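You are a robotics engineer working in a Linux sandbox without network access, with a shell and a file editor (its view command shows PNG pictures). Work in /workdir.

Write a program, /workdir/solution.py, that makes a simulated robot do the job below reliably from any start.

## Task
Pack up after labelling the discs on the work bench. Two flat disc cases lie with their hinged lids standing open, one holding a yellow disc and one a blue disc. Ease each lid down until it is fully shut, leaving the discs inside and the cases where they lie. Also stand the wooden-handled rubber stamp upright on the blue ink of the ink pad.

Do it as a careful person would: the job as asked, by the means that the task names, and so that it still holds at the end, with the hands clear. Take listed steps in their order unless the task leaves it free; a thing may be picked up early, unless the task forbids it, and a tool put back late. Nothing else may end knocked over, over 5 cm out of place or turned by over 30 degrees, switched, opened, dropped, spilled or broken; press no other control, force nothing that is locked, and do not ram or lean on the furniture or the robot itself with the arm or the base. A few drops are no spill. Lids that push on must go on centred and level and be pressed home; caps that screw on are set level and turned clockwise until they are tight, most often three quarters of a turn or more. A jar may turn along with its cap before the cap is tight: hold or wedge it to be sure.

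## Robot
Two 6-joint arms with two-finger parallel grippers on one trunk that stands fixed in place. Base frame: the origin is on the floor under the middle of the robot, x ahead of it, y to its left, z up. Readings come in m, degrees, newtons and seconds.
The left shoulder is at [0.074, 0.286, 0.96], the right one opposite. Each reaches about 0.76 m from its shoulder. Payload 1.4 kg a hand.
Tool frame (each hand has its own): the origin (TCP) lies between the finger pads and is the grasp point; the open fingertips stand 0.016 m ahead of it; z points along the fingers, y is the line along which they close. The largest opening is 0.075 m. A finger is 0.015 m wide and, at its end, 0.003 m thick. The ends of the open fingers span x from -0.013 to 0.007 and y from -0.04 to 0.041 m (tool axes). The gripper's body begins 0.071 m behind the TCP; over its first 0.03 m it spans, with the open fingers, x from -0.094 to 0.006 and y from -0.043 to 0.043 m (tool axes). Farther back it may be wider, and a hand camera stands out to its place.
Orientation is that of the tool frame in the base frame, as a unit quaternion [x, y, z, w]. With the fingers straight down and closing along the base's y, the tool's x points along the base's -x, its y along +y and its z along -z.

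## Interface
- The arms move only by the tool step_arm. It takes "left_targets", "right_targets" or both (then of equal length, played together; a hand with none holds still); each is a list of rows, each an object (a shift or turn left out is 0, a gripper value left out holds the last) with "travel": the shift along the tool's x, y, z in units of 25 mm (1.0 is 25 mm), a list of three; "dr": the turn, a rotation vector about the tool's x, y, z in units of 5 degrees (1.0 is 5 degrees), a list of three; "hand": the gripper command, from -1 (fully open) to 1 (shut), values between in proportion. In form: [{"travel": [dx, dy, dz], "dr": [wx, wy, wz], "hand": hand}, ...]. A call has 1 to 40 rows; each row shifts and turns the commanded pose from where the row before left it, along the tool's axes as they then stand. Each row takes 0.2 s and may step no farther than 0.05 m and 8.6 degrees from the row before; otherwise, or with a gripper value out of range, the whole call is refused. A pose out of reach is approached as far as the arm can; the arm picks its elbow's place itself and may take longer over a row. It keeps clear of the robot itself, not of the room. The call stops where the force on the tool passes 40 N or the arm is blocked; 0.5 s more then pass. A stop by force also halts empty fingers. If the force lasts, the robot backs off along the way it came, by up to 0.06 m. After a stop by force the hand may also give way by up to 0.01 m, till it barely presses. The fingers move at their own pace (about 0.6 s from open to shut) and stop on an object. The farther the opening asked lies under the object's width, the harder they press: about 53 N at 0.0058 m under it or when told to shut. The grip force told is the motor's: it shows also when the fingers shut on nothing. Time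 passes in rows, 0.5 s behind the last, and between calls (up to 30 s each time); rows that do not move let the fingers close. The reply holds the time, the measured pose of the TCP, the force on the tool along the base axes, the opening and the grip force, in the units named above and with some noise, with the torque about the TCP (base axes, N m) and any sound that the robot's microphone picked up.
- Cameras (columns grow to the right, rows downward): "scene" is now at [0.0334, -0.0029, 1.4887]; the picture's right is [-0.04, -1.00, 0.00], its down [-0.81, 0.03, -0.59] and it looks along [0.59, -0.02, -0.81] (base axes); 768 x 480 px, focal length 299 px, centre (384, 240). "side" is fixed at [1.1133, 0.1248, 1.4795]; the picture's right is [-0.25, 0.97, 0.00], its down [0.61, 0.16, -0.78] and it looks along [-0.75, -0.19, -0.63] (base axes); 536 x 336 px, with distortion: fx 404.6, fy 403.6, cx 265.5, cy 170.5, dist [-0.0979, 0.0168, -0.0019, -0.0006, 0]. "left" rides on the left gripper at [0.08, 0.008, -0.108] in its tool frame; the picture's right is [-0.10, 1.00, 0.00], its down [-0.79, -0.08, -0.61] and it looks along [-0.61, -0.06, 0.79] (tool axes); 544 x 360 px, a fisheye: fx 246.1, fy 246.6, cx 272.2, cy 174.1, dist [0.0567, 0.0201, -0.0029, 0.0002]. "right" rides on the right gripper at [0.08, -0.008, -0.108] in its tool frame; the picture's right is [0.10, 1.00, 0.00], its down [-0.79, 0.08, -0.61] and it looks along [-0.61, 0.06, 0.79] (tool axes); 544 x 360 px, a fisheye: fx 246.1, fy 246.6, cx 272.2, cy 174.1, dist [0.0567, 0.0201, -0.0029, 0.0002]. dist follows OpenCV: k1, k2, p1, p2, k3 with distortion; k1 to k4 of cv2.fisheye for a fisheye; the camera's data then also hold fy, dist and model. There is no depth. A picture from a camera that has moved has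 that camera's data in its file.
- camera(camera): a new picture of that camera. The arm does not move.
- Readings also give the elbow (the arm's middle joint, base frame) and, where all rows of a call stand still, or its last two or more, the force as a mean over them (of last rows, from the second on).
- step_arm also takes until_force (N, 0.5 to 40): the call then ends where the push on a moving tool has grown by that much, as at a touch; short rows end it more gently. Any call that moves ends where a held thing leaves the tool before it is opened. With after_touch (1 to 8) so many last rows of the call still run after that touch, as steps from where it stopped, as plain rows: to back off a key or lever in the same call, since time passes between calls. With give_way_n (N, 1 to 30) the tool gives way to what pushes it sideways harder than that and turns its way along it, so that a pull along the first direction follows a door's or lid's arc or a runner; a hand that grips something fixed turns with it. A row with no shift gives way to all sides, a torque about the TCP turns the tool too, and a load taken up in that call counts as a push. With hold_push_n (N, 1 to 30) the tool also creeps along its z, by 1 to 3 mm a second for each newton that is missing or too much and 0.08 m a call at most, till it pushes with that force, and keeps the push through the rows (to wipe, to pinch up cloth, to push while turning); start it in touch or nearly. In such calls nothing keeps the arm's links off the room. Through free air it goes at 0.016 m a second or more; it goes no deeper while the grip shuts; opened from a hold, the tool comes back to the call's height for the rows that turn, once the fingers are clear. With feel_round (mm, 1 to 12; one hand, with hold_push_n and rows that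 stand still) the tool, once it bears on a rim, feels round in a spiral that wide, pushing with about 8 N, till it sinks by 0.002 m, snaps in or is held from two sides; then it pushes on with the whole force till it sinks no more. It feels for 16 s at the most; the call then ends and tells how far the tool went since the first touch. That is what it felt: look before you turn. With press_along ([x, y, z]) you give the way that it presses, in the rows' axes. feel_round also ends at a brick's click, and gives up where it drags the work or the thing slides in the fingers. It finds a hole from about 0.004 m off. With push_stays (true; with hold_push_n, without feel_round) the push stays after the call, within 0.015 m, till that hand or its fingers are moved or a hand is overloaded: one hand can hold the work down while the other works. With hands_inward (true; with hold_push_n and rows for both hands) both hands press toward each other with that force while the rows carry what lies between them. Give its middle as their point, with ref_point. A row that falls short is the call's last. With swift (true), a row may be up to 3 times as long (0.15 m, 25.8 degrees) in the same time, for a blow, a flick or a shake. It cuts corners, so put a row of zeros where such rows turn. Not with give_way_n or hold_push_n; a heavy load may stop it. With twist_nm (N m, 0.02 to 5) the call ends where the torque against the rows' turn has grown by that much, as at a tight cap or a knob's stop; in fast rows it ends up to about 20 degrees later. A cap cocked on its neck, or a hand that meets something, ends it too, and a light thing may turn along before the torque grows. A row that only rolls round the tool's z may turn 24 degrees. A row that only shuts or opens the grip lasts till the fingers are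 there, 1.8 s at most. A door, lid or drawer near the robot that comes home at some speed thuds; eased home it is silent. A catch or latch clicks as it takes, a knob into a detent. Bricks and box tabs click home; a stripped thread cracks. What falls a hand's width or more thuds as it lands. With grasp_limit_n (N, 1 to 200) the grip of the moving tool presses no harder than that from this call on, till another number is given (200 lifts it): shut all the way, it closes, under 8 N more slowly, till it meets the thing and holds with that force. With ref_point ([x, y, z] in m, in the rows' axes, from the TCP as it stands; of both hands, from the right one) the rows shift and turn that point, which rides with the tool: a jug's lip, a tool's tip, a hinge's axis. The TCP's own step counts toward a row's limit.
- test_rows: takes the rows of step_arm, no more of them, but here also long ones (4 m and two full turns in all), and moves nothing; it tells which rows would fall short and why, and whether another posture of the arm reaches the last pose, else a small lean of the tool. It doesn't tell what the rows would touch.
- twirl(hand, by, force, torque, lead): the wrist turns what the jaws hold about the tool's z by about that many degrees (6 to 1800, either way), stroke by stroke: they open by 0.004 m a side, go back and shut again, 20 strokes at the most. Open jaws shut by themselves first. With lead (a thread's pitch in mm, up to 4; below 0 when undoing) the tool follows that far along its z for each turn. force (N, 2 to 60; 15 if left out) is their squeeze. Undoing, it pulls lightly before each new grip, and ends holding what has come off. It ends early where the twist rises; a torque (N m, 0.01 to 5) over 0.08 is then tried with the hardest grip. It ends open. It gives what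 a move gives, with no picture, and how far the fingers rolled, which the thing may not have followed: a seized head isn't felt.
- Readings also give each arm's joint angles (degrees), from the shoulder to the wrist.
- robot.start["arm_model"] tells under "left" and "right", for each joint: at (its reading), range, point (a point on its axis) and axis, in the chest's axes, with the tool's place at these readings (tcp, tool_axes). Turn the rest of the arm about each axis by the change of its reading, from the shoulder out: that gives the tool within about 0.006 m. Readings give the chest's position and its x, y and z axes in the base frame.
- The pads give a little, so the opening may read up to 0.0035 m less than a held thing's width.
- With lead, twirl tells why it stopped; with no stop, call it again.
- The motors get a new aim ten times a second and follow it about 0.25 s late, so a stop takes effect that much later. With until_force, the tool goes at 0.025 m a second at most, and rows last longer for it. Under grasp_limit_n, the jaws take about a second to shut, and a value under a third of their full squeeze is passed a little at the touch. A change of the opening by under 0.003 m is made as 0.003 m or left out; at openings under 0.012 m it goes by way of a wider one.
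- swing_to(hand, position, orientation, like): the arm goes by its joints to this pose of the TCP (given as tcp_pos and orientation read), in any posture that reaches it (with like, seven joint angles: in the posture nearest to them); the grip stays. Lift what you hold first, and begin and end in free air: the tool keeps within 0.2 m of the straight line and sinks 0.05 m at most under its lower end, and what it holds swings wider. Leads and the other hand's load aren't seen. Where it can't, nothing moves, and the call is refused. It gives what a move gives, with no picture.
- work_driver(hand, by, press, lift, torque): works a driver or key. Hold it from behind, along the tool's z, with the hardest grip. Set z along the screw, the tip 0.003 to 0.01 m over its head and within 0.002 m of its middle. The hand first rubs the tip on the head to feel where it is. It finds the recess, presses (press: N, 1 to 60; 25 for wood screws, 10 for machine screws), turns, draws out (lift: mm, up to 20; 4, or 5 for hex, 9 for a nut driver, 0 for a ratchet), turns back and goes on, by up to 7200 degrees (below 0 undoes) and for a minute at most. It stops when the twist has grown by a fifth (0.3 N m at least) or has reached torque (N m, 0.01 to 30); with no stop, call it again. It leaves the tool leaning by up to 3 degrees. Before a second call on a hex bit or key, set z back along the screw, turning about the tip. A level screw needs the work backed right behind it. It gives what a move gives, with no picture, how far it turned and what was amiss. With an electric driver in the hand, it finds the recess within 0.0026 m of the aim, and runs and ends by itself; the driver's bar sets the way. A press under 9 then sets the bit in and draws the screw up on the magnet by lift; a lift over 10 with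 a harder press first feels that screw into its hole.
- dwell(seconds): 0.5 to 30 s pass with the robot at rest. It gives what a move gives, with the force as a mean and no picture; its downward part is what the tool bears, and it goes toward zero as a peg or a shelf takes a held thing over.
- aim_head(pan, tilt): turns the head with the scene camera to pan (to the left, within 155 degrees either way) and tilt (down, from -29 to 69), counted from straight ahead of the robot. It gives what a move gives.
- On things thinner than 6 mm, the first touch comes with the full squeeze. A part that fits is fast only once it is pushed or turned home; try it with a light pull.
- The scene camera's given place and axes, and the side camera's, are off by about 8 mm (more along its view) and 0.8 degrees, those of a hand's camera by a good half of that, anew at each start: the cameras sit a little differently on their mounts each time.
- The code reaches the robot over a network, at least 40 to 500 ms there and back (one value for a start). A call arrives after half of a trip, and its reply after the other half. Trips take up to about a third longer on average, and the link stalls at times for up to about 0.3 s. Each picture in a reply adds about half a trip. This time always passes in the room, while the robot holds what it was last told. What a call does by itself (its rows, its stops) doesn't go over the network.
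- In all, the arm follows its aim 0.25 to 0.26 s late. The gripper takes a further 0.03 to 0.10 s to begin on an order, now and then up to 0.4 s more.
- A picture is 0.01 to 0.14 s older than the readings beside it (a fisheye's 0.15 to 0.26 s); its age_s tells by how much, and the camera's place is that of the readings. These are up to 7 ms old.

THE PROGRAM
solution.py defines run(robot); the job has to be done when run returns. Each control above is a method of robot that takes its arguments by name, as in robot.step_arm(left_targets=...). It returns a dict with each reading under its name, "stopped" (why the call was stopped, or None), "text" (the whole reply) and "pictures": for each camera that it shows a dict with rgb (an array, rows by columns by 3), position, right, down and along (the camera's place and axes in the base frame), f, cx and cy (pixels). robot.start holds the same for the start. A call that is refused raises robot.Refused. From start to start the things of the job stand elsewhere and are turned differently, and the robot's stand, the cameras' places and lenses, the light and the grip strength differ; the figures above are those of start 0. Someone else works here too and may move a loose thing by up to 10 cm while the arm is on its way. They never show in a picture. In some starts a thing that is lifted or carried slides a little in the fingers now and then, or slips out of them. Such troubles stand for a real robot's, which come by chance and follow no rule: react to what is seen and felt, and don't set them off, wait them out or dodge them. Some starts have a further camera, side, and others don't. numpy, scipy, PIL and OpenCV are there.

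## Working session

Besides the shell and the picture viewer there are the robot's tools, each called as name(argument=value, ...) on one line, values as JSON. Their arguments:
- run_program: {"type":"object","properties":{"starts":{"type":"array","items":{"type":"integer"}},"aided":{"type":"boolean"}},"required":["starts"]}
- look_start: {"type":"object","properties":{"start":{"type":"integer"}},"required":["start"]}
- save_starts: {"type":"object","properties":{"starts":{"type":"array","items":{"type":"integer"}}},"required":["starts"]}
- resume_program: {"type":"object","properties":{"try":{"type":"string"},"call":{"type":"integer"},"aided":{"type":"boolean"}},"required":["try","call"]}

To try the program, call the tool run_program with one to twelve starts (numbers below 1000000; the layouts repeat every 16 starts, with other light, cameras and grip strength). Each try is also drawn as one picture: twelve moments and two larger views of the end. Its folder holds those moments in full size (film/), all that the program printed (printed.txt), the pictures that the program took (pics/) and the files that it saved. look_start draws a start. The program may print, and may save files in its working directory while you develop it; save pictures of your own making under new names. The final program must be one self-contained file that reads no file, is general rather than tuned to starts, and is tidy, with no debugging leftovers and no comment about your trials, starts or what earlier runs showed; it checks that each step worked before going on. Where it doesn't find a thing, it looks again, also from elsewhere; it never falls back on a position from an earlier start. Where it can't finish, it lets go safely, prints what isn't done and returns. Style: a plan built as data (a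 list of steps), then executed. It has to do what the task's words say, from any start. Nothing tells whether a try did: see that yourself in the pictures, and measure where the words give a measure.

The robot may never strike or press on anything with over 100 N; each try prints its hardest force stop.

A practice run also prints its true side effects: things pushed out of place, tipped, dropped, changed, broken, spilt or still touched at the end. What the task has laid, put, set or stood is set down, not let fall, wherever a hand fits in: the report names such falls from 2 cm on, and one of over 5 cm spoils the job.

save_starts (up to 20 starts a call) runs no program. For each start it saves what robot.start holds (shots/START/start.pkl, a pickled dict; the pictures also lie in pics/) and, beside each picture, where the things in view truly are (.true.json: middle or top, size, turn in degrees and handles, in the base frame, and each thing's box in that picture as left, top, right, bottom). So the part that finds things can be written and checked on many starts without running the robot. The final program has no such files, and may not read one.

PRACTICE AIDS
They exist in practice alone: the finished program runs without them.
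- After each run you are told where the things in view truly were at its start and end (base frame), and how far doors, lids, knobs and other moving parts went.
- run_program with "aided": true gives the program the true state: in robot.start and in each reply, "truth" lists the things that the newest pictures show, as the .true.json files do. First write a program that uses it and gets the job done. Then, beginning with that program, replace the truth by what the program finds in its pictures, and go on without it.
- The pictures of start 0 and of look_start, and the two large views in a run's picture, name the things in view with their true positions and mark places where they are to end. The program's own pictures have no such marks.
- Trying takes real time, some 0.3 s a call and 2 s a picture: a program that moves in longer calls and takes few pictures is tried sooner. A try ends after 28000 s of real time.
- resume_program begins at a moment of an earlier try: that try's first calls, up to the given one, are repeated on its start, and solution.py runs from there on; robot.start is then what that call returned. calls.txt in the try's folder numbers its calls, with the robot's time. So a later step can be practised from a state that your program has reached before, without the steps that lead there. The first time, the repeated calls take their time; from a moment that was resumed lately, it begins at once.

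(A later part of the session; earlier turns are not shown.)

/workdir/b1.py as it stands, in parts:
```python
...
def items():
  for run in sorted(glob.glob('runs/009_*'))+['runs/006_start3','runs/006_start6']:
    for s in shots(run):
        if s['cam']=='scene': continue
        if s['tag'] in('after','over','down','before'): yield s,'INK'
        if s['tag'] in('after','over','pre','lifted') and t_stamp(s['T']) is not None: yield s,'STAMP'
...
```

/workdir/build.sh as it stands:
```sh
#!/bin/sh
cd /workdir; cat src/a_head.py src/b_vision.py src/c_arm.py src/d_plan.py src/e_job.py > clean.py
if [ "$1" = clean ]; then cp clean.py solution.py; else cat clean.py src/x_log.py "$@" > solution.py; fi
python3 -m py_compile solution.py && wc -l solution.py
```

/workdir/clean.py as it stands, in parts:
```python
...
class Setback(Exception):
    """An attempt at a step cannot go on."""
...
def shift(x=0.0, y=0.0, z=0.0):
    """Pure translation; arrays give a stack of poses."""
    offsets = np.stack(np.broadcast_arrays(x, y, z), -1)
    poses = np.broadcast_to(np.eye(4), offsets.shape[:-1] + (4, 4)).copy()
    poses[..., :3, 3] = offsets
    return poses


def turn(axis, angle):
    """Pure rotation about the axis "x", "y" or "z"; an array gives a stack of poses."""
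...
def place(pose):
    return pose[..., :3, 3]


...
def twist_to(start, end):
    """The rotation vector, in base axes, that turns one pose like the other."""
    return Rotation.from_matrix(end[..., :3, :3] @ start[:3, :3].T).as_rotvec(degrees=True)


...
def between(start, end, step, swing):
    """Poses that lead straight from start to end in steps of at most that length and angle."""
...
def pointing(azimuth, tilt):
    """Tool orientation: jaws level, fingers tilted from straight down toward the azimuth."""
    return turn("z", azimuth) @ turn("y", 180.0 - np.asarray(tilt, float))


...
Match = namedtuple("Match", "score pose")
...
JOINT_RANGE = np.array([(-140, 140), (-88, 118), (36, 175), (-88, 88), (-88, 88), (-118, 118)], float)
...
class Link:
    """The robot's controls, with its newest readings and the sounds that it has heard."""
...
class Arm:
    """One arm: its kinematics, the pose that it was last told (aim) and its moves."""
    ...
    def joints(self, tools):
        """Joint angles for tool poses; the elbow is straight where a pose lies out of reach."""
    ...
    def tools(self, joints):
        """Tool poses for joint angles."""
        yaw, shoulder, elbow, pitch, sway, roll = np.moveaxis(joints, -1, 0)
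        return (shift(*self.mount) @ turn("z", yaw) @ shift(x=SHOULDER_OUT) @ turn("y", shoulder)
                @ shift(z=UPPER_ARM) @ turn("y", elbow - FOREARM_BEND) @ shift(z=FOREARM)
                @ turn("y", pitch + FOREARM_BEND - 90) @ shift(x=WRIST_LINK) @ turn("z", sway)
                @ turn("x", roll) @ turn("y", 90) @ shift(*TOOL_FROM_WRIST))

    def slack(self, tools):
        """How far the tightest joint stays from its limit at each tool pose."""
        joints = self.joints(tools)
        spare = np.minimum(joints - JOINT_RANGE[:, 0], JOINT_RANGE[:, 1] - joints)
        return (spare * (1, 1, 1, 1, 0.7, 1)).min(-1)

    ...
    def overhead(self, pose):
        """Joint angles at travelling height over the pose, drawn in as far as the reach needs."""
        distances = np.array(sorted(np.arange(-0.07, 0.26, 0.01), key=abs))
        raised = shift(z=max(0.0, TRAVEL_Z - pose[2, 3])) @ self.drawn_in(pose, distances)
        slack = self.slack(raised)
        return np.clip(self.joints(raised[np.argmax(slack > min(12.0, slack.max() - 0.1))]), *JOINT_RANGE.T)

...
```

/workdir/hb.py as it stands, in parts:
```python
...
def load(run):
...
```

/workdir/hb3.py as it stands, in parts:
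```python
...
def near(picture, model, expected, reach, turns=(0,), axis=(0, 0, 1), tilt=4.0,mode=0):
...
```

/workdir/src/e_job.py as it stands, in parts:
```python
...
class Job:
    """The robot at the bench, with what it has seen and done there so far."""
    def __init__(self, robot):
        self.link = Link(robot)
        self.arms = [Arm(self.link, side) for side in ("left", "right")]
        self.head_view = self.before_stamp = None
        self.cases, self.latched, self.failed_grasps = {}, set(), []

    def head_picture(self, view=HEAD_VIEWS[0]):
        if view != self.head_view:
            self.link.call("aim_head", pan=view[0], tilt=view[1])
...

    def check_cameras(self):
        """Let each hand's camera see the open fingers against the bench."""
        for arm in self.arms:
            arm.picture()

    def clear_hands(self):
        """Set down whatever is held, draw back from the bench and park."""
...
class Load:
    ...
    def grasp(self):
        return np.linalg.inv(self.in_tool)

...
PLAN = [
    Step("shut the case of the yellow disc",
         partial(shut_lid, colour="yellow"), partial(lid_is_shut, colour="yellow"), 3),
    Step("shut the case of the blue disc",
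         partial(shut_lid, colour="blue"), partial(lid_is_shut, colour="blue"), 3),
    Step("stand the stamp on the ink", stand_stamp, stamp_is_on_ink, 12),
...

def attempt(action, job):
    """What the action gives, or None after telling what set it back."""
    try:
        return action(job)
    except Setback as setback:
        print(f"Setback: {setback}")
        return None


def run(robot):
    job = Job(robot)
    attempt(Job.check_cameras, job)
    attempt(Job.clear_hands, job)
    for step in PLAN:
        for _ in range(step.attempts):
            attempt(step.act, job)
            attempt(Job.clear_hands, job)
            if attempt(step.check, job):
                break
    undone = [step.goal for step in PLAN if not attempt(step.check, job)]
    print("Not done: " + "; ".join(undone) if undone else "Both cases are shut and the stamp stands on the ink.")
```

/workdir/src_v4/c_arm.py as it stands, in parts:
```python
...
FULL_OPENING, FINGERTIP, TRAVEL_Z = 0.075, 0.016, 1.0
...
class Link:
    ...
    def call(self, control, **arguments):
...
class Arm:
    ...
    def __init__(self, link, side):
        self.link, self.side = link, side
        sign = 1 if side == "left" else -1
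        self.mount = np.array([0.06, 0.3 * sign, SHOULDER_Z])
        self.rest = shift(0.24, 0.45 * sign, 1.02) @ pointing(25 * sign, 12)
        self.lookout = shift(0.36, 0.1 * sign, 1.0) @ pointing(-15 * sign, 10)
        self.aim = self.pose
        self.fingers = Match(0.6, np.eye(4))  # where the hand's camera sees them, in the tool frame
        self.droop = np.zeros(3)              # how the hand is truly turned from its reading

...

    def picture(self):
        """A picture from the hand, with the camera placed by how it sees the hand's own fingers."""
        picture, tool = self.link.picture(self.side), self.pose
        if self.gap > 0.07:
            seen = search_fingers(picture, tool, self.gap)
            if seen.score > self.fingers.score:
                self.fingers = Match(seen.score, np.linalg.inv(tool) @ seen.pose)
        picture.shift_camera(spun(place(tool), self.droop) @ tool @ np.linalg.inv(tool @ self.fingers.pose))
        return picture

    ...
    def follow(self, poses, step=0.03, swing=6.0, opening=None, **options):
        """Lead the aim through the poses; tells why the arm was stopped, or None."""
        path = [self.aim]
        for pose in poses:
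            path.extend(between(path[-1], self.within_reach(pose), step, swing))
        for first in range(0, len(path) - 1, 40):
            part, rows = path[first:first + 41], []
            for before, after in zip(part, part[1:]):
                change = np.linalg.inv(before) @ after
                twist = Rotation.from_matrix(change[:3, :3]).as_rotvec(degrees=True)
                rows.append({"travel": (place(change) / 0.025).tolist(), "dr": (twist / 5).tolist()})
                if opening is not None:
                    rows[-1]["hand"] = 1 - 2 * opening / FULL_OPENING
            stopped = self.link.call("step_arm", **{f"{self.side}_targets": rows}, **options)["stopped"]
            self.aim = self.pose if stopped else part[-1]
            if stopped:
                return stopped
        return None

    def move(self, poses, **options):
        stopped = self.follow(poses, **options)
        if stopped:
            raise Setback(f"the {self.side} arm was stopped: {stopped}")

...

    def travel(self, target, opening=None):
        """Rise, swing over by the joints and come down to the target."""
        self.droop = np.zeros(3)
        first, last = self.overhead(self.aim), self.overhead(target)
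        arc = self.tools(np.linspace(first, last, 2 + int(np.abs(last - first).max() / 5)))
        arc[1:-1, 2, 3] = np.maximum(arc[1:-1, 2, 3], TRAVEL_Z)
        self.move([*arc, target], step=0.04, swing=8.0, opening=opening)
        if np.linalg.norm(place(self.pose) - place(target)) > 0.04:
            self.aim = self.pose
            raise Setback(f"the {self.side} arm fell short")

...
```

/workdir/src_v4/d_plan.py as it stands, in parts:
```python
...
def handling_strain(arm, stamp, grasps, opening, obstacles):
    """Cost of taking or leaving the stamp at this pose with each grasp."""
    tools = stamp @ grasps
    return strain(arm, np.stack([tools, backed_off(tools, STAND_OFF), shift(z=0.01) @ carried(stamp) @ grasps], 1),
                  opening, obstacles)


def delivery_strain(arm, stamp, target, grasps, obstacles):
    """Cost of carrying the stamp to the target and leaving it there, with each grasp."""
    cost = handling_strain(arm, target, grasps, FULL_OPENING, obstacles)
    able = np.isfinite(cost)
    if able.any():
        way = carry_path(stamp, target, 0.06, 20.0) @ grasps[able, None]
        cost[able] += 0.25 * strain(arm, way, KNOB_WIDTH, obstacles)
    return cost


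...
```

```bash
cd /workdir && sed -n '36,62p' runs/034_start252/rep.txt | cut -c1-220; cat runs/034_start252/printed.txt | head -40; sed -n '150,195p' runs/034_start252/calls.txt | cut -c1-200
```

```text
  189 #94 search_near 0.58 (585 42 821 h-131 l89) plain d [-0.7 -2.3 -0.6] TRUE [0.538, 0.084, 0.825] tilt 89 [0.2s]
  189 #94 look  gap 0.0162 kit [-6.1 52.4 30.4] pose (586 43 821 h-131 l89) [0.2s]
  195 #97 search_near 0.52 (461 -41 824 h-121 l89) plain d [-0.2 -0.6  0.3] TRUE [0.405, -0.006, 0.83] tilt 89 [0.2s]
  195 #97 look  gap 0.0162 kit [-5.7 52.2 29.8] pose (461 -40 824 h-121 l89) [0.2s]
  199 #101 search_near 0.51 (480 -12 825 h-123 l90) plain d [0.4 0.9 0.2] TRUE [0.427, 0.021, 0.829] tilt 90 [0.2s]
  199 #101 look  gap 0.0162 kit [-6.1 52.  29.6] pose (482 -10 824 h-120 l89) [0.2s]
  225 #123 touch_down True [28.5 66.5] lag [ 3.1  2.4 12.1] [0.1s]
  234 #127 find_ink (699 19 774 h-151 l0)  [0.7s]
  234 #127 find_stamp_on_ink None  [0.4s]
  234 #128 find_ink (699 19 774 h-151 l0)  [0.8s]
  234 #128   stamp_matches 1.78 (494 -9 775 h-123 l90) next 0.54
  234 #128 find_stamp (494 -9 775 h-123 l90)  [11.1s]
  234 #128 plan_stamp_move right cost 15.8 tilt 57 -> (510 0 760 h60 l0)  [5.3s]
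  266 #133 search_near 0.62 (491 -7 777 h-121 l88) plain d [-3.   1.1  3.4] TRUE [0.435, 0.028, 0.776] tilt 89 [0.4s]
  266 #133 plan_stamp_move right cost 15.8 tilt 57 -> (510 0 760 h60 l0)  [5.7s]
  275 #137 search_near 0.61 (490 -6 778 h-120 l88) plain d [-1.6  1.1 -0.4] TRUE [0.435, 0.028, 0.776] tilt 89 [0.3s]
  279 #141 search_near 0.62 (491 -5 776 h-121 l87) plain d [ 0.8  1.1 -2. ] TRUE [0.435, 0.028, 0.776] tilt 89 [0.2s]
  282 #145 search_near 0.63 (491 -4 775 h-121 l86) plain d [-0.3  1.1 -2.1] TRUE [0.435, 0.028, 0.776] tilt 89 [0.2s]
  286 #146 take_stamp (492 -4 779 h-121 l90) droop [0. 0. 0.] gap 0.0300 kit [-2.5 -1.5  3.2] [1.2s]
  292 #152 search_near 0.56 (493 -2 822 h-119 l86) plain d [-1.3 -0.7 -0.6] TRUE [0.435, 0.028, 0.823] tilt 89 [0.2s]
  292 #152 look  gap 0.0300 kit [-3.9 -0.4  3.4] pose (492 -2 823 h-120 l88) [0.2s]
  301 #156 search_near 0.64 (485 29 831 h-95 l81) plain d [ 1.3 -0.1  0.9] TRUE [0.422, 0.039, 0.836] tilt 84 [0.2s]
  301 #156 look  gap 0.0300 kit [-2.7  0.   3.5] pose (485 29 832 h-95 l81) [0.2s]
  321 #161 search_near 0.54 (459 7 787 h-97 l85) plain d [ 0.1 -0.3 -0.7] TRUE [0.394, 0.019, 0.789] tilt 89 [0.3s]
  321 #161 look  gap 0.0300 kit [-2.8 -0.1  3.8] pose (459 8 787 h-97 l84) [0.3s]
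  324 #165 search_near 0.54 (460 9 788 h-94 l83) plain d [ 0.4 -0.1 -0.3] TRUE [0.396, 0.018, 0.791] tilt 88 [0.2s]
  324 #165 look  gap 0.0300 kit [-2.6 -0.   4.2] pose (460 10 788 h-94 l83) [0.2s]
Setback: dropped for practice
Setback: the right arm fell short
Setback: the hand has met something on its way to the stamp
Setback: the left arm fell short
Setback: the right arm was stopped: stopped in row 7 (right hand): the force on the tool passed its limit at 41 N (the readings are from after the stop) (hand on the other arm); the commanded pose is now the measured one
Setback: the left arm fell short
Setback: the left arm fell short
Setback: the right arm fell short
Both cases are shut and the stamp stands on the ink.
150 337.0 s step_arm
151 338.0 s step_arm
152 338.3 s camera
153 339.8 s step_arm
154 340.9 s step_arm
155 342.0 s step_arm
156 343.2 s step_arm
157 344.3 s step_arm
158 345.4 s step_arm
159 346.6 s step_arm
160 347.7 s step_arm
161 348.9 s step_arm
162 350.6 s step_arm
163 351.9 s step_arm
164 353.3 s step_arm
165 355.8 s step_arm
166 356.1 s camera
167 357.6 s camera
168 368.1 s camera
169 378.7 s aim_head
170 378.9 s camera
171 388.7 s aim_head
172 389.0 s camera
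173 397.8 s camera
174 421.2 s step_arm
175 422.6 s step_arm
176 422.8 s camera
177 434.1 s step_arm
178 435.8 s step_arm
179 436.9 s step_arm
180 438.1 s step_arm
181 439.2 s step_arm
182 440.3 s step_arm
183 441.5 s step_arm
184 442.8 s step_arm
185 443.9 s step_arm
186 445.1 s step_arm
187 446.2 s step_arm
188 447.4 s step_arm
189 448.5 s step_arm
190 449.6 s step_arm
191 450.8 s step_arm
192 453.9 s step_arm
193 455.1 s step_arm
194 456.5 s aim_head
195 456.8 s camera
```

```bash
cd /workdir && cat aims.py && python3 - <<'E'
import pickle
L=pickle.load(open('runs/034_start252/log.pkl','rb'))
for i in [153,154,157,158,159,162,188,189,190,199,200]:
    n,k,r=L[i]
    print(i,n,{a:b for a,b in r.items() if a not in('pictures','text','truth') and not a.startswith(('left' if i<195 else 'right','chest'))})
    print('   TEXT:',[l for l in r['text'].split('\n') if not l.startswith(('left_','right_','chest','head','time','truth'))][:6])
print({s:[(j['range']) for j in L[0][2]['arm_model'][s]['joints']] if 'joints' in L[0][2]['arm_model'][s] else L[0][2]['arm_model'][s] for s in ('left','right')})
E
```

```text
import sys,pickle,numpy as np
from clean import *
np.set_printoptions(precision=1,suppress=True,linewidth=200)
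L=pickle.load(open(f'runs/{sys.argv[1]}/log.pkl','rb')); a,b=int(sys.argv[2]),int(sys.argv[3])
class R: pass
r=R(); r.start=L[0][2]; link=Link(r); arms={s:Arm(link,s) for s in('left','right')}
for i,(n,k,rep) in enumerate(L):
    if n=='note': continue
    link.readings.update(rep)
    for s,arm in arms.items():
        if f'{s}_targets' in k:
            for row in k[f'{s}_targets']:
                c=shift(*np.array(row['travel'])*0.025); c[:3,:3]=Rotation.from_rotvec(np.array(row['dr'])*5,degrees=True).as_matrix(); arm.aim=arm.aim@c
            if rep['stopped']: arm.aim=arm.pose
            if a<=i<=b: print(i,s[0],len(k[f'{s}_targets']),'aim',1000*place(arm.aim),'lag',1000*(place(arm.pose)-place(arm.aim)),'jaim',arm.joints(arm.aim),'jlag',arm.joints(arm.pose)-arm.joints(arm.aim),'F',np.array(rep[f'{s}_force']))
153 step_arm {'stopped': None, 'time_s': 295.7, 'right_tcp_pos': [0.4431, 0.0315, 0.8457], 'right_orientation': [0.956, -0.055, 0.233, 0.17], 'right_force': [-5.8, -9.7, 0.9], 'right_torque': [0.05, 0.06, 0.02], 'right_finger_gap': 0.03, 'right_finger_force': 28.1, 'right_joint angles': [55.0, 55.9, 0.0, 64.0, 63.1, 123.3, -117.5], 'right_elbow': [0.197, -0.1039, 1.1081], 'right hand out of reach, approached as far as the arm can': 'row 11 (row 11: joint 6 at its end (1 is at the shoulder); short by 0.002 m and 3.0 degrees)', "right joints allow a turn about the tool's z of": [70.0, 0.0], 'head pan, tilt': [0.1, 55.0]}
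   TEXT: ['right hand out of reach, approached as far as the arm can: row 11 (row 11: joint 6 at its end (1 is at the shoulder); short by 0.002 m and 3.0 degrees)', "right joints allow a turn about the tool's z of: [70.0, 0.0]"]
154 step_arm {'stopped': None, 'time_s': 300.8, 'right_tcp_pos': [0.4268, 0.0417, 0.8446], 'right_orientation': [0.945, 0.002, 0.21, 0.25], 'right_force': [-3.1, -7.4, 0.0], 'right_torque': [0.02, 0.06, 0.03], 'right_finger_gap': 0.03, 'right_finger_force': 27.4, 'right_joint angles': [57.9, 64.9, 0.0, 48.5, 80.1, 126.0, -117.9], 'right_elbow': [0.198, -0.0809, 1.0721], "right joints allow a turn about the tool's z of": [20.0, 0.0], 'head pan, tilt': [0.1, 55.0]}
   TEXT: ["right joints allow a turn about the tool's z of: [20.0, 0.0]"]
157 step_arm {'stopped': None, 'time_s': 310.1, 'right_tcp_pos': [0.4277, 0.0577, 0.8422], 'right_orientation': [-0.447, 0.815, -0.276, 0.242], 'right_force': [3.2, 6.6, -1.1], 'right_torque': [-0.01, -0.01, -0.03], 'right_finger_gap': 0.03, 'right_finger_force': 27.9, 'right_joint angles': [57.0, 62.3, 0.0, 50.6, 55.1, 131.8, -5.1], 'right_elbow': [0.1979, -0.0872, 1.0831], "right joints allow a turn about the tool's z of": [120.0, -110.0], 'head pan, tilt': [0.1, 55.0]}
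   TEXT: ["right joints allow a turn about the tool's z of: [120.0, -110.0]"]
158 step_arm {'stopped': None, 'time_s': 318.9, 'right_tcp_pos': [0.3948, 0.0242, 0.7959], 'right_orientation': [0.944, -0.092, 0.239, 0.208], 'right_force': [1.0, 3.3, 0.0], 'right_torque': [0.09, 0.07, -0.05], 'right_finger_gap': 0.03, 'right_finger_force': 27.5, 'right_joint angles': [60.3, 60.4, 0.0, 69.4, 62.5, 125.1, -104.6], 'right_elbow': [0.1839, -0.083, 1.0899], "right joints allow a turn about the tool's z of": [230.0, -10.0], 'head pan, tilt': [0.1, 55.0]}
   TEXT: ["right joints allow a turn about the tool's z of: [230.0, -10.0]"]
159 step_arm {'stopped': None, 'time_s': 320.6, 'right_tcp_pos': [0.4001, 0.0204, 0.7971], 'right_orientation': [0.937, 0.0, 0.241, 0.255], 'right_force': [0.2, 3.5, 1.4], 'right_torque': [0.02, -0.12, -0.02], 'right_finger_gap': 0.03, 'right_finger_force': 27.8, 'right_joint angles': [60.2, 60.2, 0.0, 71.1, 62.8, 128.9, -114.8], 'right_elbow': [0.1839, -0.0839, 1.0909], "right joints allow a turn about the tool's z of": [240.0, 0.0], 'head pan, tilt': [0.1, 55.0]}
   TEXT: ["right joints allow a turn about the tool's z of: [240.0, 0.0]"]
162 step_arm {'stopped': None, 'time_s': 322.4, 'right_tcp_pos': [0.4013, 0.0202, 0.7988], 'right_orientation': [0.936, 0.017, 0.232, 0.266], 'right_force': [-1.2, 0.3, 1.6], 'right_torque': [0.05, -0.11, -0.04], 'right_finger_gap': 0.03, 'right_finger_force': 27.1, 'right_joint angles': [59.9, 60.6, 0.0, 69.9, 64.6, 128.9, -116.9], 'right_elbow': [0.185, -0.0841, 1.0901], 'right hand out of reach, approached as far as the arm can': 'row 2 (row 2: joint 6 at its end (1 is at the shoulder); short by 0.006 m and 3.0 degrees)', "right joints allow a turn about the tool's z of": [90.0, 0.0], 'head pan, tilt': [0.1, 55.0]}
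   TEXT: ['right hand out of reach, approached as far as the arm can: row 2 (row 2: joint 6 at its end (1 is at the shoulder); short by 0.006 m and 3.0 degrees)', "right joints allow a turn about the tool's z of: [90.0, 0.0]"]
188 step_arm {'stopped': None, 'time_s': 351.9, 'right_tcp_pos': [0.3633, 0.0238, 0.8066], 'right_orientation': [0.872, 0.145, 0.207, 0.419], 'right_force': [-0.1, -7.5, 4.8], 'right_torque': [-0.05, 0.01, 0.08], 'right_finger_gap': 0.0747, 'right_finger_force': 0.1, 'right_joint angles': [66.1, 70.2, 0.0, 56.9, 89.4, 135.5, -117.1], 'right_elbow': [0.169, -0.0549, 1.0489], 'right hand out of reach, approached as far as the arm can': 'row 3 (row 3: joint 4, 6 at its end (1 is at the shoulder); short by 0.008 m and 2.0 degrees)', "right joints allow a turn about the tool's z of": [10.0, 0.0], 'head pan, tilt': [0.1, 55.0]}
   TEXT: ['right hand out of reach, approached as far as the arm can: row 3 (row 3: joint 4, 6 at its end (1 is at the shoulder); short by 0.008 m and 2.0 degrees)', "right joints allow a turn about the tool's z of: [10.0, 0.0]"]
189 step_arm {'stopped': None, 'time_s': 353.3, 'right_tcp_pos': [0.3246, -0.0515, 0.831], 'right_orientation': [0.887, 0.135, 0.203, 0.393], 'right_force': [2.5, 4.0, -1.1], 'right_torque': [-0.03, -0.01, 0.0], 'right_finger_gap': 0.075, 'right_finger_force': 0.1, 'right_joint angles': [66.3, 46.8, 0.0, 95.6, 70.9, 133.2, -117.6], 'right_elbow': [0.1451, -0.106, 1.1409], 'right hand out of reach, approached as far as the arm can': 'row 3 (row 3: joint 6 at its end (1 is at the shoulder); short by 0.012 m and 1.0 degrees)', "right joints allow a turn about the tool's z of": [240.0, 0.0], 'head pan, tilt': [0.1, 55.0]}
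   TEXT: ['right hand out of reach, approached as far as the arm can: row 3 (row 3: joint 6 at its end (1 is at the shoulder); short by 0.012 m and 1.0 degrees)', "right joints allow a turn about the tool's z of: [240.0, 0.0]"]
190 step_arm {'stopped': None, 'time_s': 355.8, 'right_tcp_pos': [0.3456, -0.0163, 0.8257], 'right_orientation': [0.89, -0.192, 0.257, 0.323], 'right_force': [-2.7, -5.1, 1.2], 'right_torque': [0.02, 0.0, 0.05], 'right_finger_gap': 0.075, 'right_finger_force': 0.1, 'right_joint angles': [64.2, 65.1, 0.0, 62.3, 87.6, 126.5, -79.6], 'right_elbow': [0.173, -0.066, 1.071], 'right hand out of reach, approached as far as the arm can': 'row 9 (row 9: joint 4 at its end (1 is at the shoulder); short by 0.007 m and 5.0 degrees)', "right joints allow a turn about the tool's z of": [0.0, -30.0], 'head pan, tilt': [0.1, 55.0]}
   TEXT: ['right hand out of reach, approached as far as the arm can: row 9 (row 9: joint 4 at its end (1 is at the shoulder); short by 0.007 m and 5.0 degrees)', "right joints allow a turn about the tool's z of: [0.0, -30.0]"]
199 step_arm {'stopped': None, 'time_s': 421.2, 'left_tcp_pos': [0.404, 0.0271, 0.899], 'left_orientation': [0.675, 0.728, -0.101, 0.056], 'left_force': [-3.7, 2.8, 2.3], 'left_torque': [0.02, -0.03, 0.0], 'left_finger_gap': 0.075, 'left_finger_force': 0.5, 'left_joint angles': [38.0, 41.2, 0.0, 65.8, 67.5, 78.0, -47.0], 'left_elbow': [0.213, 0.1809, 1.1588], "left joints allow a turn about the tool's z of": [70.0, -170.0], 'head pan, tilt': [-18.0, 61.9]}
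   TEXT: ["left joints allow a turn about the tool's z of: [70.0, -170.0]"]
200 step_arm {'stopped': None, 'time_s': 422.6, 'left_tcp_pos': [0.4079, 0.0197, 0.8898], 'left_orientation': [0.673, 0.731, -0.108, 0.026], 'left_force': [-9.8, 4.3, 3.0], 'left_torque': [-0.01, -0.15, 0.0], 'left_finger_gap': 0.075, 'left_finger_force': 0.1, 'left_joint angles': [38.2, 47.9, 0.0, 56.5, 73.6, 77.4, -46.8], 'left_elbow': [0.23, 0.1659, 1.137], "left joints allow a turn about the tool's z of": [70.0, -170.0], 'head pan, tilt': [-18.0, 61.9]}
   TEXT: ["left joints allow a turn about the tool's z of: [70.0, -170.0]"]
{'left': {'at': [27.63, 9.76, 0.0, 88.23, 81.88, 89.52, 27.44], 'range': [[-148.0, 173.0], [-88.0, 118.0], [0.0, 0.0], [2.0, 175.0], [-88.0, 88.0], [2.0, 178.0], [-118.0, 118.0]], 'point': [[0.06, 0.3, -0.0409], [0.0777, 0.2907, 0.0], [0.0777, 0.2907, 0.0], [0.1174, 0.27, 0.2602], [0.3397, 0.1536, 0.2855], [0.3749, 0.1352, 0.2116], [0.3398, 0.1532, 0.1762]], 'axis': [[0.0, 0.0, -1.0], [0.4637, 0.886, 0.0], [0.0, 0.0, 0.0], [0.4637, 0.886, 0.0], [0.4637, 0.886, 0.0], [0.886, -0.4637, 0.0022], [0.0019, 0.0085, 1.0]], 'slides': [False, False, False, False, False, False, False], 'tcp': [0.2955, 0.1523, 0.0453], 'tool_axes': [[-1.0, 0.0032, 0.0019], [0.0032, 1.0, -0.0085], [-0.0019, -0.0085, -1.0]]}, 'right': {'at': [-31.99, 4.62, 0.0, 94.57, 80.48, 90.56, -31.77], 'range': [[-148.0, 173.0], [-88.0, 118.0], [0.0, 0.0], [2.0, 175.0], [-88.0, 88.0], [2.0, 178.0], [-118.0, 118.0]], 'point': [[0.06, -0.3, -0.0409], [0.077, -0.3106, 0.0], [0.077, -0.3106, 0.0], [0.095, -0.3218, 0.2631], [0.3083, -0.455, 0.2832], [0.3421, -0.4762, 0.2095], [0.3086, -0.4557, 0.1739]], 'axis': [[0.0, 0.0, 1.0], [0.5298, 0.8481, 0.0], [0.0, 0.0, 0.0], [0.5298, 0.8481, 0.0], [0.5298, 0.8481, 0.0], [-0.8481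, 0.5298, -0.0058], [-0.0003, -0.0114, -0.9999]], 'slides': [False, False, False, False, False, False, False], 'tcp': [0.2646, -0.457, 0.043], 'tool_axes': [[-1.0, 0.004, 0.0002], [0.004, 0.9999, -0.0114], [-0.0003, -0.0114, -0.9999]]}}
```

```bash
cd /workdir && python3 - <<'E'
import pickle,glob,collections
keys=collections.Counter()
for f in sorted(glob.glob('runs/0[23]*/log.pkl')):
    try: L=pickle.load(open(f,'rb'))
    except Exception as e: print(f,e); continue
    ev=[]
    for i,(n,k,r) in enumerate(L):
        for a in r: keys[a]+=1
        for a,b in r.items():
            if 'out of reach' in a: ev.append((i,len(k.get('left_targets',k.get('right_targets',[]))),b[:90]))
    if ev: print(f,len(ev),ev[:3])
print(keys)
E
```

```text
runs/020_start54/log.pkl 1 [(99, 3, 'row 2 (row 2: the arm is stretched; short by 0.004 m and 0.0 degrees)')]
runs/022_start4/log.pkl 1 [(111, 19, 'row 17 (row 17: joint 4 at its end (1 is at the shoulder); short by 0.023 m and 1.0 degree')]
runs/023_start202/log.pkl 1 [(173, 4, "row 1 (row 1: the arm can't take that pose from this posture; short by 0.0 m and 4.0 degre")]
runs/024_start214/log.pkl 2 [(67, 8, "row 2 (row 2: the arm would meet the robot's body; short by 0.009 m and 0.0 degrees)"), (91, 8, "row 3 (row 3: the arm would meet the robot's body; short by 0.012 m and 0.0 degrees)")]
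runs/026_start223/log.pkl 1 [(60, 5, "row 3 (row 3: the arm would meet the robot's body; short by 0.004 m and 0.0 degrees)")]
runs/034_start252/log.pkl 17 [(153, 40, 'row 11 (row 11: joint 6 at its end (1 is at the shoulder); short by 0.002 m and 3.0 degree'), (162, 40, 'row 2 (row 2: joint 6 at its end (1 is at the shoulder); short by 0.006 m and 3.0 degrees)'), (163, 9, 'row 2 (row 2: joint 6 at its end (1 is at the shoulder); short by 0.003 m and 2.0 degrees)')]
runs/034_start253/log.pkl 1 [(123, 8, 'row 7 (row 7: joint 4 at its end (1 is at the shoulder); short by 0.009 m and 0.0 degrees)')]
Counter({'stopped': 16940, 'text': 16940, 'pictures': 16940, 'time_s': 11442, 'left_tcp_pos': 11442, 'left_orientation': 11442, 'left_force': 11442, 'left_torque': 11442, 'left_finger_gap': 11442, 'left_finger_force': 11442, 'left_joint angles': 11442, 'left_elbow': 11442, 'right_tcp_pos': 11442, 'right_orientation': 11442, 'right_force': 11442, 'right_torque': 11442, 'right_finger_gap': 11442, 'right_finger_force': 11442, 'right_joint angles': 11442, 'right_elbow': 11442, 'chest position': 11442, 'chest axes': 11442, 'head pan, tilt': 11442, 'truth': 10218, "right joints allow a turn about the tool's z of": 7891, 'taken': 5498, "left joints allow a turn about the tool's z of": 3014, 'left_mean force': 907, 'right_mean force': 907, 'heard': 274, 'arm_model': 137, 'stops so far': 127, 'right hand out of reach, approached as far as the arm can': 18, 'left hand out of reach, approached as far as the arm can': 6, 'stopped in row 6 (right hand)': 3, 'stopped in row 17 (right hand)': 2, 'stopped in row 3 (right hand)': 2, 'stopped in row 15 (right hand)': 2, 'stopped in row 31 (left hand)': 1, 'stopped in row 4 (left hand)': 1, 'stopped in row 24 (right hand)': 1, 'stopped in row 11 (right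 hand)': 1, 'stopped in row 26 (right hand)': 1, 'stopped in row 7 (right hand)': 1})
```

```bash
cd /workdir && for a in "020_start54 97 103" "022_start4 109 116" "023_start202 171 177" "024_start214 65 72" "024_start214 89 96" "026_start223 58 66" "034_start253 121 130"; do echo "== $a"; python3 aims.py $a | cut -c1-170; done; python3 - <<'E'
import pickle
L=pickle.load(open('/workdir/runs/034_start253/log.pkl','rb'))
print(L[123][2]['text'][:1500])
E
```

```text
== 020_start54 97 103
99 r 3 aim [742.8 -61.7 864.3] lag [ 0.3  0.7 15.9] jaim [20.1 83.4 13.8 21.9 -3.6 -0.4] jlag [-0.  -4.4  6.6 -4.1  0.2  0.3] F [-9.8 -2.8  1.9]
== 022_start4 109 116
111 l 19 aim [ 360.  100. 1060.] lag [-78.2  48.4  -3.1] jaim [-32.3  32.   43.5  99.7   1.5 -17.2] jlag [ -0.1 -27.1  37.5 -12.2  -0.2  -0.1] F [-3.7  3.5 -5.2]
112 l 19 aim [ 240.  450. 1020.] lag [-75.4  46.  -10.8] jaim [ 39.3  -8.9 102.8  74.5  -2.9  14. ] jlag [22.5 -2.5  4.4  0.3 -5.8 22. ] F [0.2 1.9 2.2]
== 023_start202 171 177
171 r 2 aim [385.7 -78.5 816.6] lag [ 6.8  8.6 18.8] jaim [ 24.4  19.3 138.8 -23.5  30.3 -25.3] jlag [-0.1 -1.8 -1.  -0.1  2.   0.3] F [-0.6 -0.5  7. ]
172 r 2 aim [385.7 -78.5 813.6] lag [ 8.3 10.3 21.4] jaim [ 24.4  20.  138.9 -24.3  30.3 -25.3] jlag [-0.1 -1.9 -1.2 -0.4  2.4  0.3] F [-0.5 -2.5  6.6]
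173 r 4 aim [385.7 -78.5 813.6] lag [ 9.1 11.1 23.5] jaim [ 24.4  20.  138.9 -24.3  30.3 -25.3] jlag [-0.1 -2.  -1.2 -0.7  2.6  0.3] F [ 1.2 -0.7  0.6]
174 r 9 aim [ 368.  -124.2  900.6] lag [-2.3 -4.8 -6.4] jaim [ 15.5  -2.4 140.8  -3.4  39.3 -32.3] jlag [-2.3  0.5  3.8 -6.2  4.  -1.1] F [ 4.   1.4 -3.1]
175 r 26 aim [ 240. -450. 1020.] lag [  1.9 -14.3 -28.8] jaim [-39.3  -8.9 102.8  74.5   2.9 -14. ] jlag [-5.   2.   4.9 -6.1  5.5 -6. ] F [-0.1  1.1 -1. ]
== 024_start214 65 72
67 r 8 aim [262.5 -91.5 921. ] lag [ 57.   19.4 -45.9] jaim [ 66.  -25.7 159.9 -10.2 -43.2  24.7] jlag [-11.3  25.2  -1.2 -28.8   9.9  -7.7] F [ 3.   1.9 -2.3]
68 r 25 aim [ 240. -450. 1020.] lag [ 54.3  17.6 -48.8] jaim [-39.3  -8.9 102.8  74.5   2.9 -14. ] jlag [ 10.2   6.9   5.  -12.1  -2.5  10. ] F [-2.6  2.3 -2.6]
71 r 23 aim [269.1 -59.6 936.2] lag [ 55.7  19.4 -42.1] jaim [ 69.6  -2.9 128.   33.4 -54.5  64.6] jlag [ -8.6  10.9   0.9 -22.7   4.1 -12.5] F [-1.8 -2.1  2.5]
72 r 2 aim [268.1 -62.  927.2] lag [ 55.4  19.1 -43.7] jaim [ 69.6  -2.6 130.   31.2 -54.5  64.7] jlag [ -8.6  11.6   0.8 -23.1   4.2 -12.6] F [-0.7  0.2  1.7]
== 024_start214 89 96
91 r 8 aim [213.6 -19.9 979.6] lag [ 101.    -6.2 -100.8] jaim [ 84.   20.5  93.9  92.6 -59.2 122.3] jlag [-17.1   4.7  15.6 -48.7  -3.2 -34.4] F [ 1.2 -0.2 -2.6]
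92 r 28 aim [ 185.5 -468.  1068.4] lag [ 99.3  -1.6 -91.4] jaim [-52.5 -11.   93.   87.4   6.  -27. ] jlag [ 16.2  12.   10.4 -23.1  -4.3  16. ] F [ 2.2 -1.4 -0.1]
95 l 32 aim [411.6  -0.7 892.3] lag [3.6 1.2 6.6] jaim [-29.9  38.5  77.4  55.6 -44.4  77.9] jlag [ 0.3 -0.2 -1.2  0.9  0.3 -0.1] F [ 2.3 -0.5  2.4]
96 l 2 aim [407.9  -1.9 885.7] lag [4.3 0.9 3.3] jaim [-30.3  38.1  79.5  53.5 -44.3  77.4] jlag [ 0.3  0.1 -1.   0.6  0.3  0.3] F [0.8 0.8 1.2]
== 026_start223 58 66
60 l 5 aim [269.2 -78.3 867.1] lag [15.2 -4.4 -5.7] jaim [-77.7  48.5  73.7  66.9  31.9  73.1] jlag [ 1.7  1.3 -1.1 -1.7  0.2  3.5] F [  1.7 -10.   -1.3]
61 l 8 aim [ 247.7 -100.4  946.9] lag [16.4 -2.   3.3] jaim [-80.9  50.   52.5  88.   31.4  70.9] jlag [ 1.8 -0.1 -0.6 -1.3  0.8  2.9] F [-0.1  8.6 -1.5]
62 l 31 aim [ 240.  450. 1020.] lag [23.1 -2.6 -2.5] jaim [ 39.3  -8.9 102.8  74.5  -2.9  14. ] jlag [-3.9  4.1 -3.  -0.5  0.7 -2.3] F [ 0.  -0.3 -0.2]
65 r 24 aim [341.2  -7.8 893.2] lag [-3.7 -0.9  2. ] jaim [ 49.9  33.4  80.4  64.2   4.6 -66.2] jlag [ 0.3 -0.8  0.7  0.  -0.   0.5] F [-6.2 -6.6 -1.7]
66 r 2 aim [344.8  -6.9 891.1] lag [-3.7 -0.6  1.6] jaim [ 49.6  34.2  79.5  64.2   4.6 -66.5] jlag [ 0.3 -0.7  0.8 -0.1 -0.   0.4] F [-4.4 -3.2  0.7]
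== 034_start253 121 130
123 l 8 aim [450.8  41.5 960.8] lag [ -5.5  -7.6 -17.4] jaim [-18.9  57.8  33.4  96.1 -29.2 -75.5] jlag [-1.  -4.4 12.3 -9.2 -0.4 -1.6] F [-11.9   2.9  -2.7]
124 l 25 aim [ 240.  450. 1020.] lag [ -7.3 -10.1 -25.3] jaim [ 39.3  -8.9 102.8  74.5  -2.9  14. ] jlag [-0.3 -2.5  7.8 -4.5 -0.5 -0.8] F [ 0.  -0.6 -2.3]
127 l 25 aim [428.1 -50.8 864.5] lag [ -6.1  -8.2 -16.3] jaim [-28.4  58.8  56.4  63.9 -36.3 -83.1] jlag [-1.2  0.1  3.5 -4.8  0.2 -1.7] F [-3.8  1.8  1.3]
128 l 3 aim [434.1 -42.6 880.9] lag [ -5.6  -8.2 -19.6] jaim [-27.2  58.8  52.7  68.5 -36.3 -81.6] jlag [-1.2 -0.   4.4 -5.5  0.3 -1.9] F [-3.4  2.1 -0.9]
time_s: 265.6
left_tcp_pos: [0.4453, 0.0339, 0.9434]
left_orientation: [-0.474, 0.841, -0.131, -0.224]
left_force: [-11.9, 2.9, -2.7]
left_torque: [0.02, 0.0, 0.05]
left_finger_gap: 0.0745
left_finger_force: 0.1
left_joint angles: [19.9, 53.3, 0.0, 45.6, 87.0, 60.5, 77.1]
left_elbow: [0.278, 0.2209, 1.118]
left hand out of reach, approached as far as the arm can: row 7 (row 7: joint 4 at its end (1 is at the shoulder); short by 0.009 m and 0.0 degrees)
right_tcp_pos: [0.2401, -0.4494, 1.02]
right_orientation: [0.213, 0.971, -0.023, 0.104]
right_force: [0.7, -0.4, 0.3]
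right_torque: [-0.01, -0.03, 0.07]
right_finger_gap: 0.075
right_finger_force: 0.0
right_joint angles: [-39.2, -9.1, 0.0, 102.9, 74.4, 87.0, -14.2]
right_elbow: [0.0431, -0.2859, 1.2211]
left joints allow a turn about the tool's z of: [0.0, -40.0]
chest position: [0.0, 0.0, 0.9602]
chest axes: [[1.0, 0.0, 0.0], [0.0, 1.0, 0.0], [0.0, 0.0, 1.0]]
head pan, tilt: [0.0, 55.0]
```

```bash
cd /workdir && cp -r src src_v5 && cat > rise_eval.py <<'E'
import glob,pickle,numpy as np
from clean import *
np.set_printoptions(precision=1,suppress=True,linewidth=200)
class R: pass
rest=[];dev=[]
for f in sorted(glob.glob('runs/03[0-4]*/log.pkl')):
    if '252' in f or '253' in f: continue
    L=pickle.load(open(f,'rb'))
    r=R(); r.start=L[0][2]; link=Link(r); arms={s:Arm(link,s) for s in('left','right')}
    for i,(n,k,rep) in enumerate(L):
        if n=='note': continue
        link.readings.update(rep)
        for s,arm in arms.items():
            if f'{s}_targets' in k:
                a0=arm.aim
                for row in k[f'{s}_targets']:
                    c=shift(*np.array(row['travel'])*0.025); c[:3,:3]=Rotation.from_rotvec(np.array(row['dr'])*5,degrees=True).as_matrix(); arm.aim=arm.aim@c
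                if rep['stopped']: arm.aim=arm.pose
                if np.linalg.norm(place(arm.aim)-place(arm.rest))<0.001:
                    rest.append(1000*(place(arm.pose)-place(arm.aim)))
                    if a0[2,3]<0.99:
                        now=np.clip(arm.joints(a0),*JOINT_RANGE.T); first=arm.overhead(a0)
                        J=arm.tools(np.linspace(now,first,12)); p=place(J); a=place(a0); b=p[-1]; u=(b-a)/np.linalg.norm(b-a)
                        d=(p-a)-np.outer((p-a)@u,u)
                        S=between(a0,J[-1],0.01,3)
                        dev.append((1000*np.linalg.norm(d,axis=1).max(),1000*(p[:,2].min()-a[2]),max(np.linalg.norm(twist_to(a0,J),axis=1)),1000*np.linalg.norm((b-a)[:2]),1000*a[2],arm.slack(a0),arm.slack(S).min()))
rest=np.array(rest); print(len(rest),np.percentile(np.linalg.norm(rest,axis=1),[50,90,99,100]))
dev=np.array(dev); print(len(dev)); print(np.percentile(dev,[0,1,10,50,90,99,100],axis=0))
E
python3 rise_eval.py
```

```text
310 [2.6 4.7 6.3 6.6]
206
[[  0.4 -20.    0.    0.  863.9  -4.7   1.8]
 [  0.7  -0.    0.    0.  875.    7.7   3.9]
 [  2.8  -0.    0.    0.  880.1  27.   12.8]
 [  4.7   0.    0.    0.  900.4  38.6  24. ]
 [  6.6   0.    0.   20.  927.6  49.8  41.8]
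 [ 10.    0.    0.  118.5 963.5  54.5  53.1]
 [ 23.1   0.    4.7 140.  976.5  57.8  59.5]]
```

```bash
cd /workdir && python3 - <<'E'
import re
p='src/c_arm.py'; s=open(p).read()
s=s.replace('''        self.aim = self.pose
        self.fingers = Match(0.6''','''        self.posture = list(link.readings[f"{side}_joint angles"])
        self.aim, self.adrift = self.pose, False  # adrift: the aim is only roughly known
        self.fingers = Match(0.6''')
s=s.replace('''            stopped = self.link.call("step_arm", **{f"{self.side}_targets": rows}, **options)["stopped"]
            self.aim = self.pose if stopped else part[-1]
            if stopped:
                return stopped
        return None
''','''            reply = self.link.call("step_arm", **{f"{self.side}_targets": rows}, **options)
            barred = next((why for name, why in reply.items() if "out of reach" in name), None)
            if reply["stopped"] or barred:
                self.aim, self.adrift = self.pose, not reply["stopped"]
                return reply["stopped"] or barred
            self.aim = part[-1]
        return None
''')
a=s.index('    def travel(self, target')
s=s[:a]+'''    def route(self, target):
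        """Poses that rise and swing over by the joints, and come down to the target."""
        first, last = self.overhead(self.aim), self.overhead(target)
        rise = self.tools(np.linspace(self.joints(self.aim), first, 4)[1:-1]) if self.aim[2, 3] < TRAVEL_Z else []
        arc = self.tools(np.linspace(first, last, 2 + int(np.abs(last - first).max() / 5)))
        arc[1:-1, 2, 3] = np.maximum(arc[1:-1, 2, 3], TRAVEL_Z)
        return [*rise, *arc, target]

    def travel(self, target, opening=None):
        self.droop = np.zeros(3)
        self.move(self.route(target), step=0.04, swing=8.0, opening=opening)
        if not self.near(target):
            raise Setback(f"the {self.side} arm fell short")

    def park(self):
        """Go to rest. After a barred move the robot's own swing ends the way and makes the aim sure."""
        if not self.near(self.rest):
            self.follow(self.route(self.rest), step=0.04, swing=8.0)
        if self.adrift:
            reply = self.link.call("swing_to", hand=self.side, position=place(self.rest).tolist(), like=self.posture,
                                   orientation=Rotation.from_matrix(self.rest[:3, :3]).as_quat().tolist())
            self.aim, self.adrift = self.pose if reply["stopped"] else self.rest, False
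        if not self.near(self.rest):
            raise Setback(f"the {self.side} arm cannot be parked")
'''
s=s.replace('''    def picture(self):
        """A picture from the hand, with''','''    def near(self, target):
        return np.linalg.norm(place(self.pose) - place(target)) < 0.04

    def picture(self):
        """A picture from the hand, with''')
open(p,'w').write(s)

p='src/d_plan.py'; s=open(p).read()
s=s.replace('''    """Cost of carrying the stamp to the target and leaving it there, with each grasp."""
    cost = handling_strain(arm, target, grasps, FULL_OPENING, obstacles)
''','''    """Cost of carrying the stamp to the target and leaving it there, with each grasp.

    Nearly half a turn is ruled out: a slight error would send it the other way round.
    """
    if np.linalg.norm(twist_to(stamp, target)) > 165:
        return np.full(len(grasps), np.inf)
    cost = handling_strain(arm, target, grasps, FULL_OPENING, obstacles)
''')
open(p,'w').write(s)

p='src/e_job.py'; s=open(p).read()
s=s.replace('''        self.cases, self.latched, self.failed_grasps = {}, set(), []
''','''        self.cases, self.latched, self.failed_grasps = {}, set(), []
        for arm in self.arms:
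            arm.picture()  # here the open fingers show well against the bench
''')
s=s.replace('''    def check_cameras(self):
        """Let each hand's camera see the open fingers against the bench."""
        for arm in self.arms:
            arm.picture()

''','')
a=s.index('def attempt(action, job):')
s=s[:a]+'''def attempt(action, job):
    """Clear the hands and act; gives what the action gives, or None after telling what set it back."""
    try:
        job.clear_hands()
        return action(job)
    except Setback as setback:
        print(f"Setback: {setback}")
        return None


def run(robot):
    job = Job(robot)
    for step in PLAN:
        for _ in range(step.attempts):
            attempt(step.act, job)
            if attempt(step.check, job):
                break
    undone = [step.goal for step in PLAN if not attempt(step.check, job)]
    print("Not done: " + "; ".join(undone) if undone else "Both cases are shut and the stamp stands on the ink.")
'''
open(p,'w').write(s)
E
grep -n "droop" src/*.py | grep -v x_log; ./build.sh; python3 lint.py
```

```text
src/c_arm.py:71:        self.droop = np.zeros(3)              # how the hand is truly turned from its reading
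src/c_arm.py:103:        picture.shift_camera(spun(place(tool), self.droop) @ tool @ np.linalg.inv(tool @ self.fingers.pose))
src/c_arm.py:217:        self.droop = np.zeros(3)
src/e_job.py:117:    if np.linalg.norm(arm.droop - lean) > 14:
src/e_job.py:119:    arm.droop = arm.droop - lean
1414 solution.py
long []
trailing []
unused ['_', '__init__']
```

```bash
cd /workdir && cat > src/x_bar.py <<'E'

def run(robot):
    job=Job(robot); job.clear_hands()
    def st(arm,w): print(w,arm.side,'adrift',arm.adrift,'pose',1000*place(arm.pose),'lag',1000*(place(arm.pose)-place(arm.aim)),'j',arm.joints(arm.pose),'t',job.link.readings['time_s'])
    for arm,sg in zip(job.arms,(1,-1)):
        for k in range(2):
            arm.travel(shift(0.42,0.05*sg,0.92)@pointing(-20*sg,20)); st(arm,'there')
            if k==0: print(arm.follow([arm.aim@turn('z',a*sg) for a in (60,120,170)]))
            else: print(arm.follow([shift(-0.27,0,-0.03)@arm.aim],step=0.02))
            st(arm,'barred')
            job.clear_hands(); st(arm,'parked')
            arm.travel(shift(0.42,0.05*sg,0.95)@pointing(-20*sg,20)); st(arm,'again')
            arm.park(); st(arm,'parked')
E
./build.sh src/x_bar.py
```

```text
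1427 solution.py
```

run_program(starts=[252])

```text
start 252: the program ran to its end; ended at 117 s after 29 calls; force stops 0; side effects: none; picture: runs/035_start252/film.png
truly, at the start (base frame, m): mix disc case lid middle [0.5, -0.247, 0.833], turned to 100.0 degrees (shut 0.0, open 170.0); backup disc case lid middle [0.5, 0.103, 0.833], turned to 100.0 degrees (shut 0.0, open 170.0); rubber stamp middle [0.417, 0.052, 0.799], turned 86.0 degrees; ink pad top [0.687, 0.027, 0.774], turned 31.0 degrees; backup disc middle [0.5, 0.18, 0.765], turned -180.0 degrees; backup disc case middle [0.5, 0.172, 0.764], turned -180.0 degrees; mix disc case middle [0.5, -0.178, 0.764], turned -180.0 degrees; mix disc middle [0.5, -0.17, 0.765], turned -180.0 degrees
truly, at the end (base frame, m): mix disc case lid middle [0.5, -0.247, 0.833], turned to 100.0 degrees (shut 0.0, open 170.0); backup disc case lid middle [0.5, 0.103, 0.833], turned to 100.0 degrees (shut 0.0, open 170.0); rubber stamp middle [0.417, 0.052, 0.799], turned 86.0 degrees; ink pad top [0.687, 0.027, 0.774], turned 31.0 degrees; track sheet middle [0.58, 0.44, 0.76], turned -86.0 degrees
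truly, parts that move: mix disc case lid turns from 0 (shut) to 170 (open) degrees: 100 at the start, 100 to 100 on the way, 100 at the end; backup disc case lid turns from 0 (shut) to 170 (open) degrees: 100 at the start, 100 to 100 on the way, 100 at the end; kitchen scale tare button slides from 0 (shut) to 2 (open) mm: -0 at the start, -0 to -0 on the way, -0 at the end
23.2] lag [-2.8  0.4  3.2] j [-35.3  28.4  81.8  50.4   4.7 -14.3] t 9.1
row 25 (row 25: joint 6 at its end (1 is at the shoulder); short by 0.001 m and 5.0 degrees)
barred left adrift True pose [419.   48.4 915.3] lag [0. 0. 0.] j [-43.   18.5 103.5  40.    7.6 116.9] t 14.9
parked left adrift False pose [ 242.6  451.6 1020.1] lag [2.6 1.6 0.1] j [ 39.2  -8.6 102.5  74.1  -3.1  14.5] t 26.5
again left adrift False pose [420.1  48.9 950.7] lag [ 0.1 -1.1  0.7] j [-35.3  28.7  75.   56.8   4.9 -14.4] t 30.9
parked left adrift False pose [ 243.2  452.4 1019.5] lag [ 3.2  2.4 -0.5] j [ 38.9  -8.5 102.6  73.8  -2.4  13.6] t 35.4
there left adrift False pose [419.5  48.2 922.9] lag [-0.5 -1.8  2.9] j [-35.4  28.6  81.7  49.7   4.9 -14.5] t 39.8
None
barred left adrift False pose [151.4  47.7 890.2] lag [ 1.4 -2.3  0.2] j [-72.5  -3.  127.7  42.6  15.4 -50.8] t 43.3
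parked left adrift False pose [ 239.3  451.8 1016.9] lag [-0.7  1.8 -3.1] j [ 39.7  -8.8 103.4  73.8  -2.9  14.4] t 52.2
again left adrift False pose [421.7  49.5 948.6] lag [ 1.7 -0.5 -1.4] j [-35.1  29.3  74.6  56.9   4.6 -14.1] t 56.5
parked left adrift False pose [ 241.9  453.6 1020.1] lag [1.9 3.6 0.1] j [ 39.5  -8.4 102.4  74.   -2.7  14.1] t 61.1
there right adrift False pose [420.9 -50.8 919.3] lag [ 0.9 -0.8 -0.7] j [35.  29.  81.7 49.7 -4.8 14.1] t 65.4
row 24 (row 24: joint 6 at its end (1 is at the shoulder); short by 0.001 m and 3.0 degrees)
barred right adrift True pose [419.  -48.3 915.8] lag [0. 0. 0.] j [  43.    18.5  103.5   40.    -7.7 -117.2] t 71.0
parked right adrift False pose [ 241.8 -452.5 1020.3] lag [ 1.8 -2.5  0.3] j [-39.5  -8.5 102.4  74.2   3.1 -14.4] t 82.6
again right adrift False pose [419.3 -48.3 954.2] lag [-0.7  1.7  4.2] j [35.5 28.3 75.  56.9 -5.  14.5] t 86.9
parked right adrift False pose [ 240.9 -451.8 1020.4] lag [ 0.9 -1.8  0.4] j [-39.1  -9.  102.8  74.    2.3 -13.7] t 91.5
there right adrift False pose [420.4 -47.3 926.5] lag [0.4 2.7 6.5] j [35.5 28.8 80.5 50.8 -5.  14.6] t 95.8
None
barred right adrift False pose [148.7 -48.  889.7] lag [-1.3  2.  -0.3] j [ 73.   -3.1 127.9  42.7 -15.4  51.2] t 99.4
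parked right adrift False pose [ 236.8 -448.9 1017.3] lag [-3.2  1.1 -2.7] j [-39.4  -9.6 104.   74.    2.8 -14.1] t 108.3
again right adrift False pose [417.4 -49.4 951.6] lag [-2.6  0.6  1.6] j [35.4 28.2 75.6 56.8 -4.9 14.6] t 112.6
parked right adrift False pose [ 242.7 -451.3 1016.9] lag [ 2.7 -1.3 -3.1] j [-38.9  -8.6 103.3  73.4   2.6 -13.7] t 117.2
```

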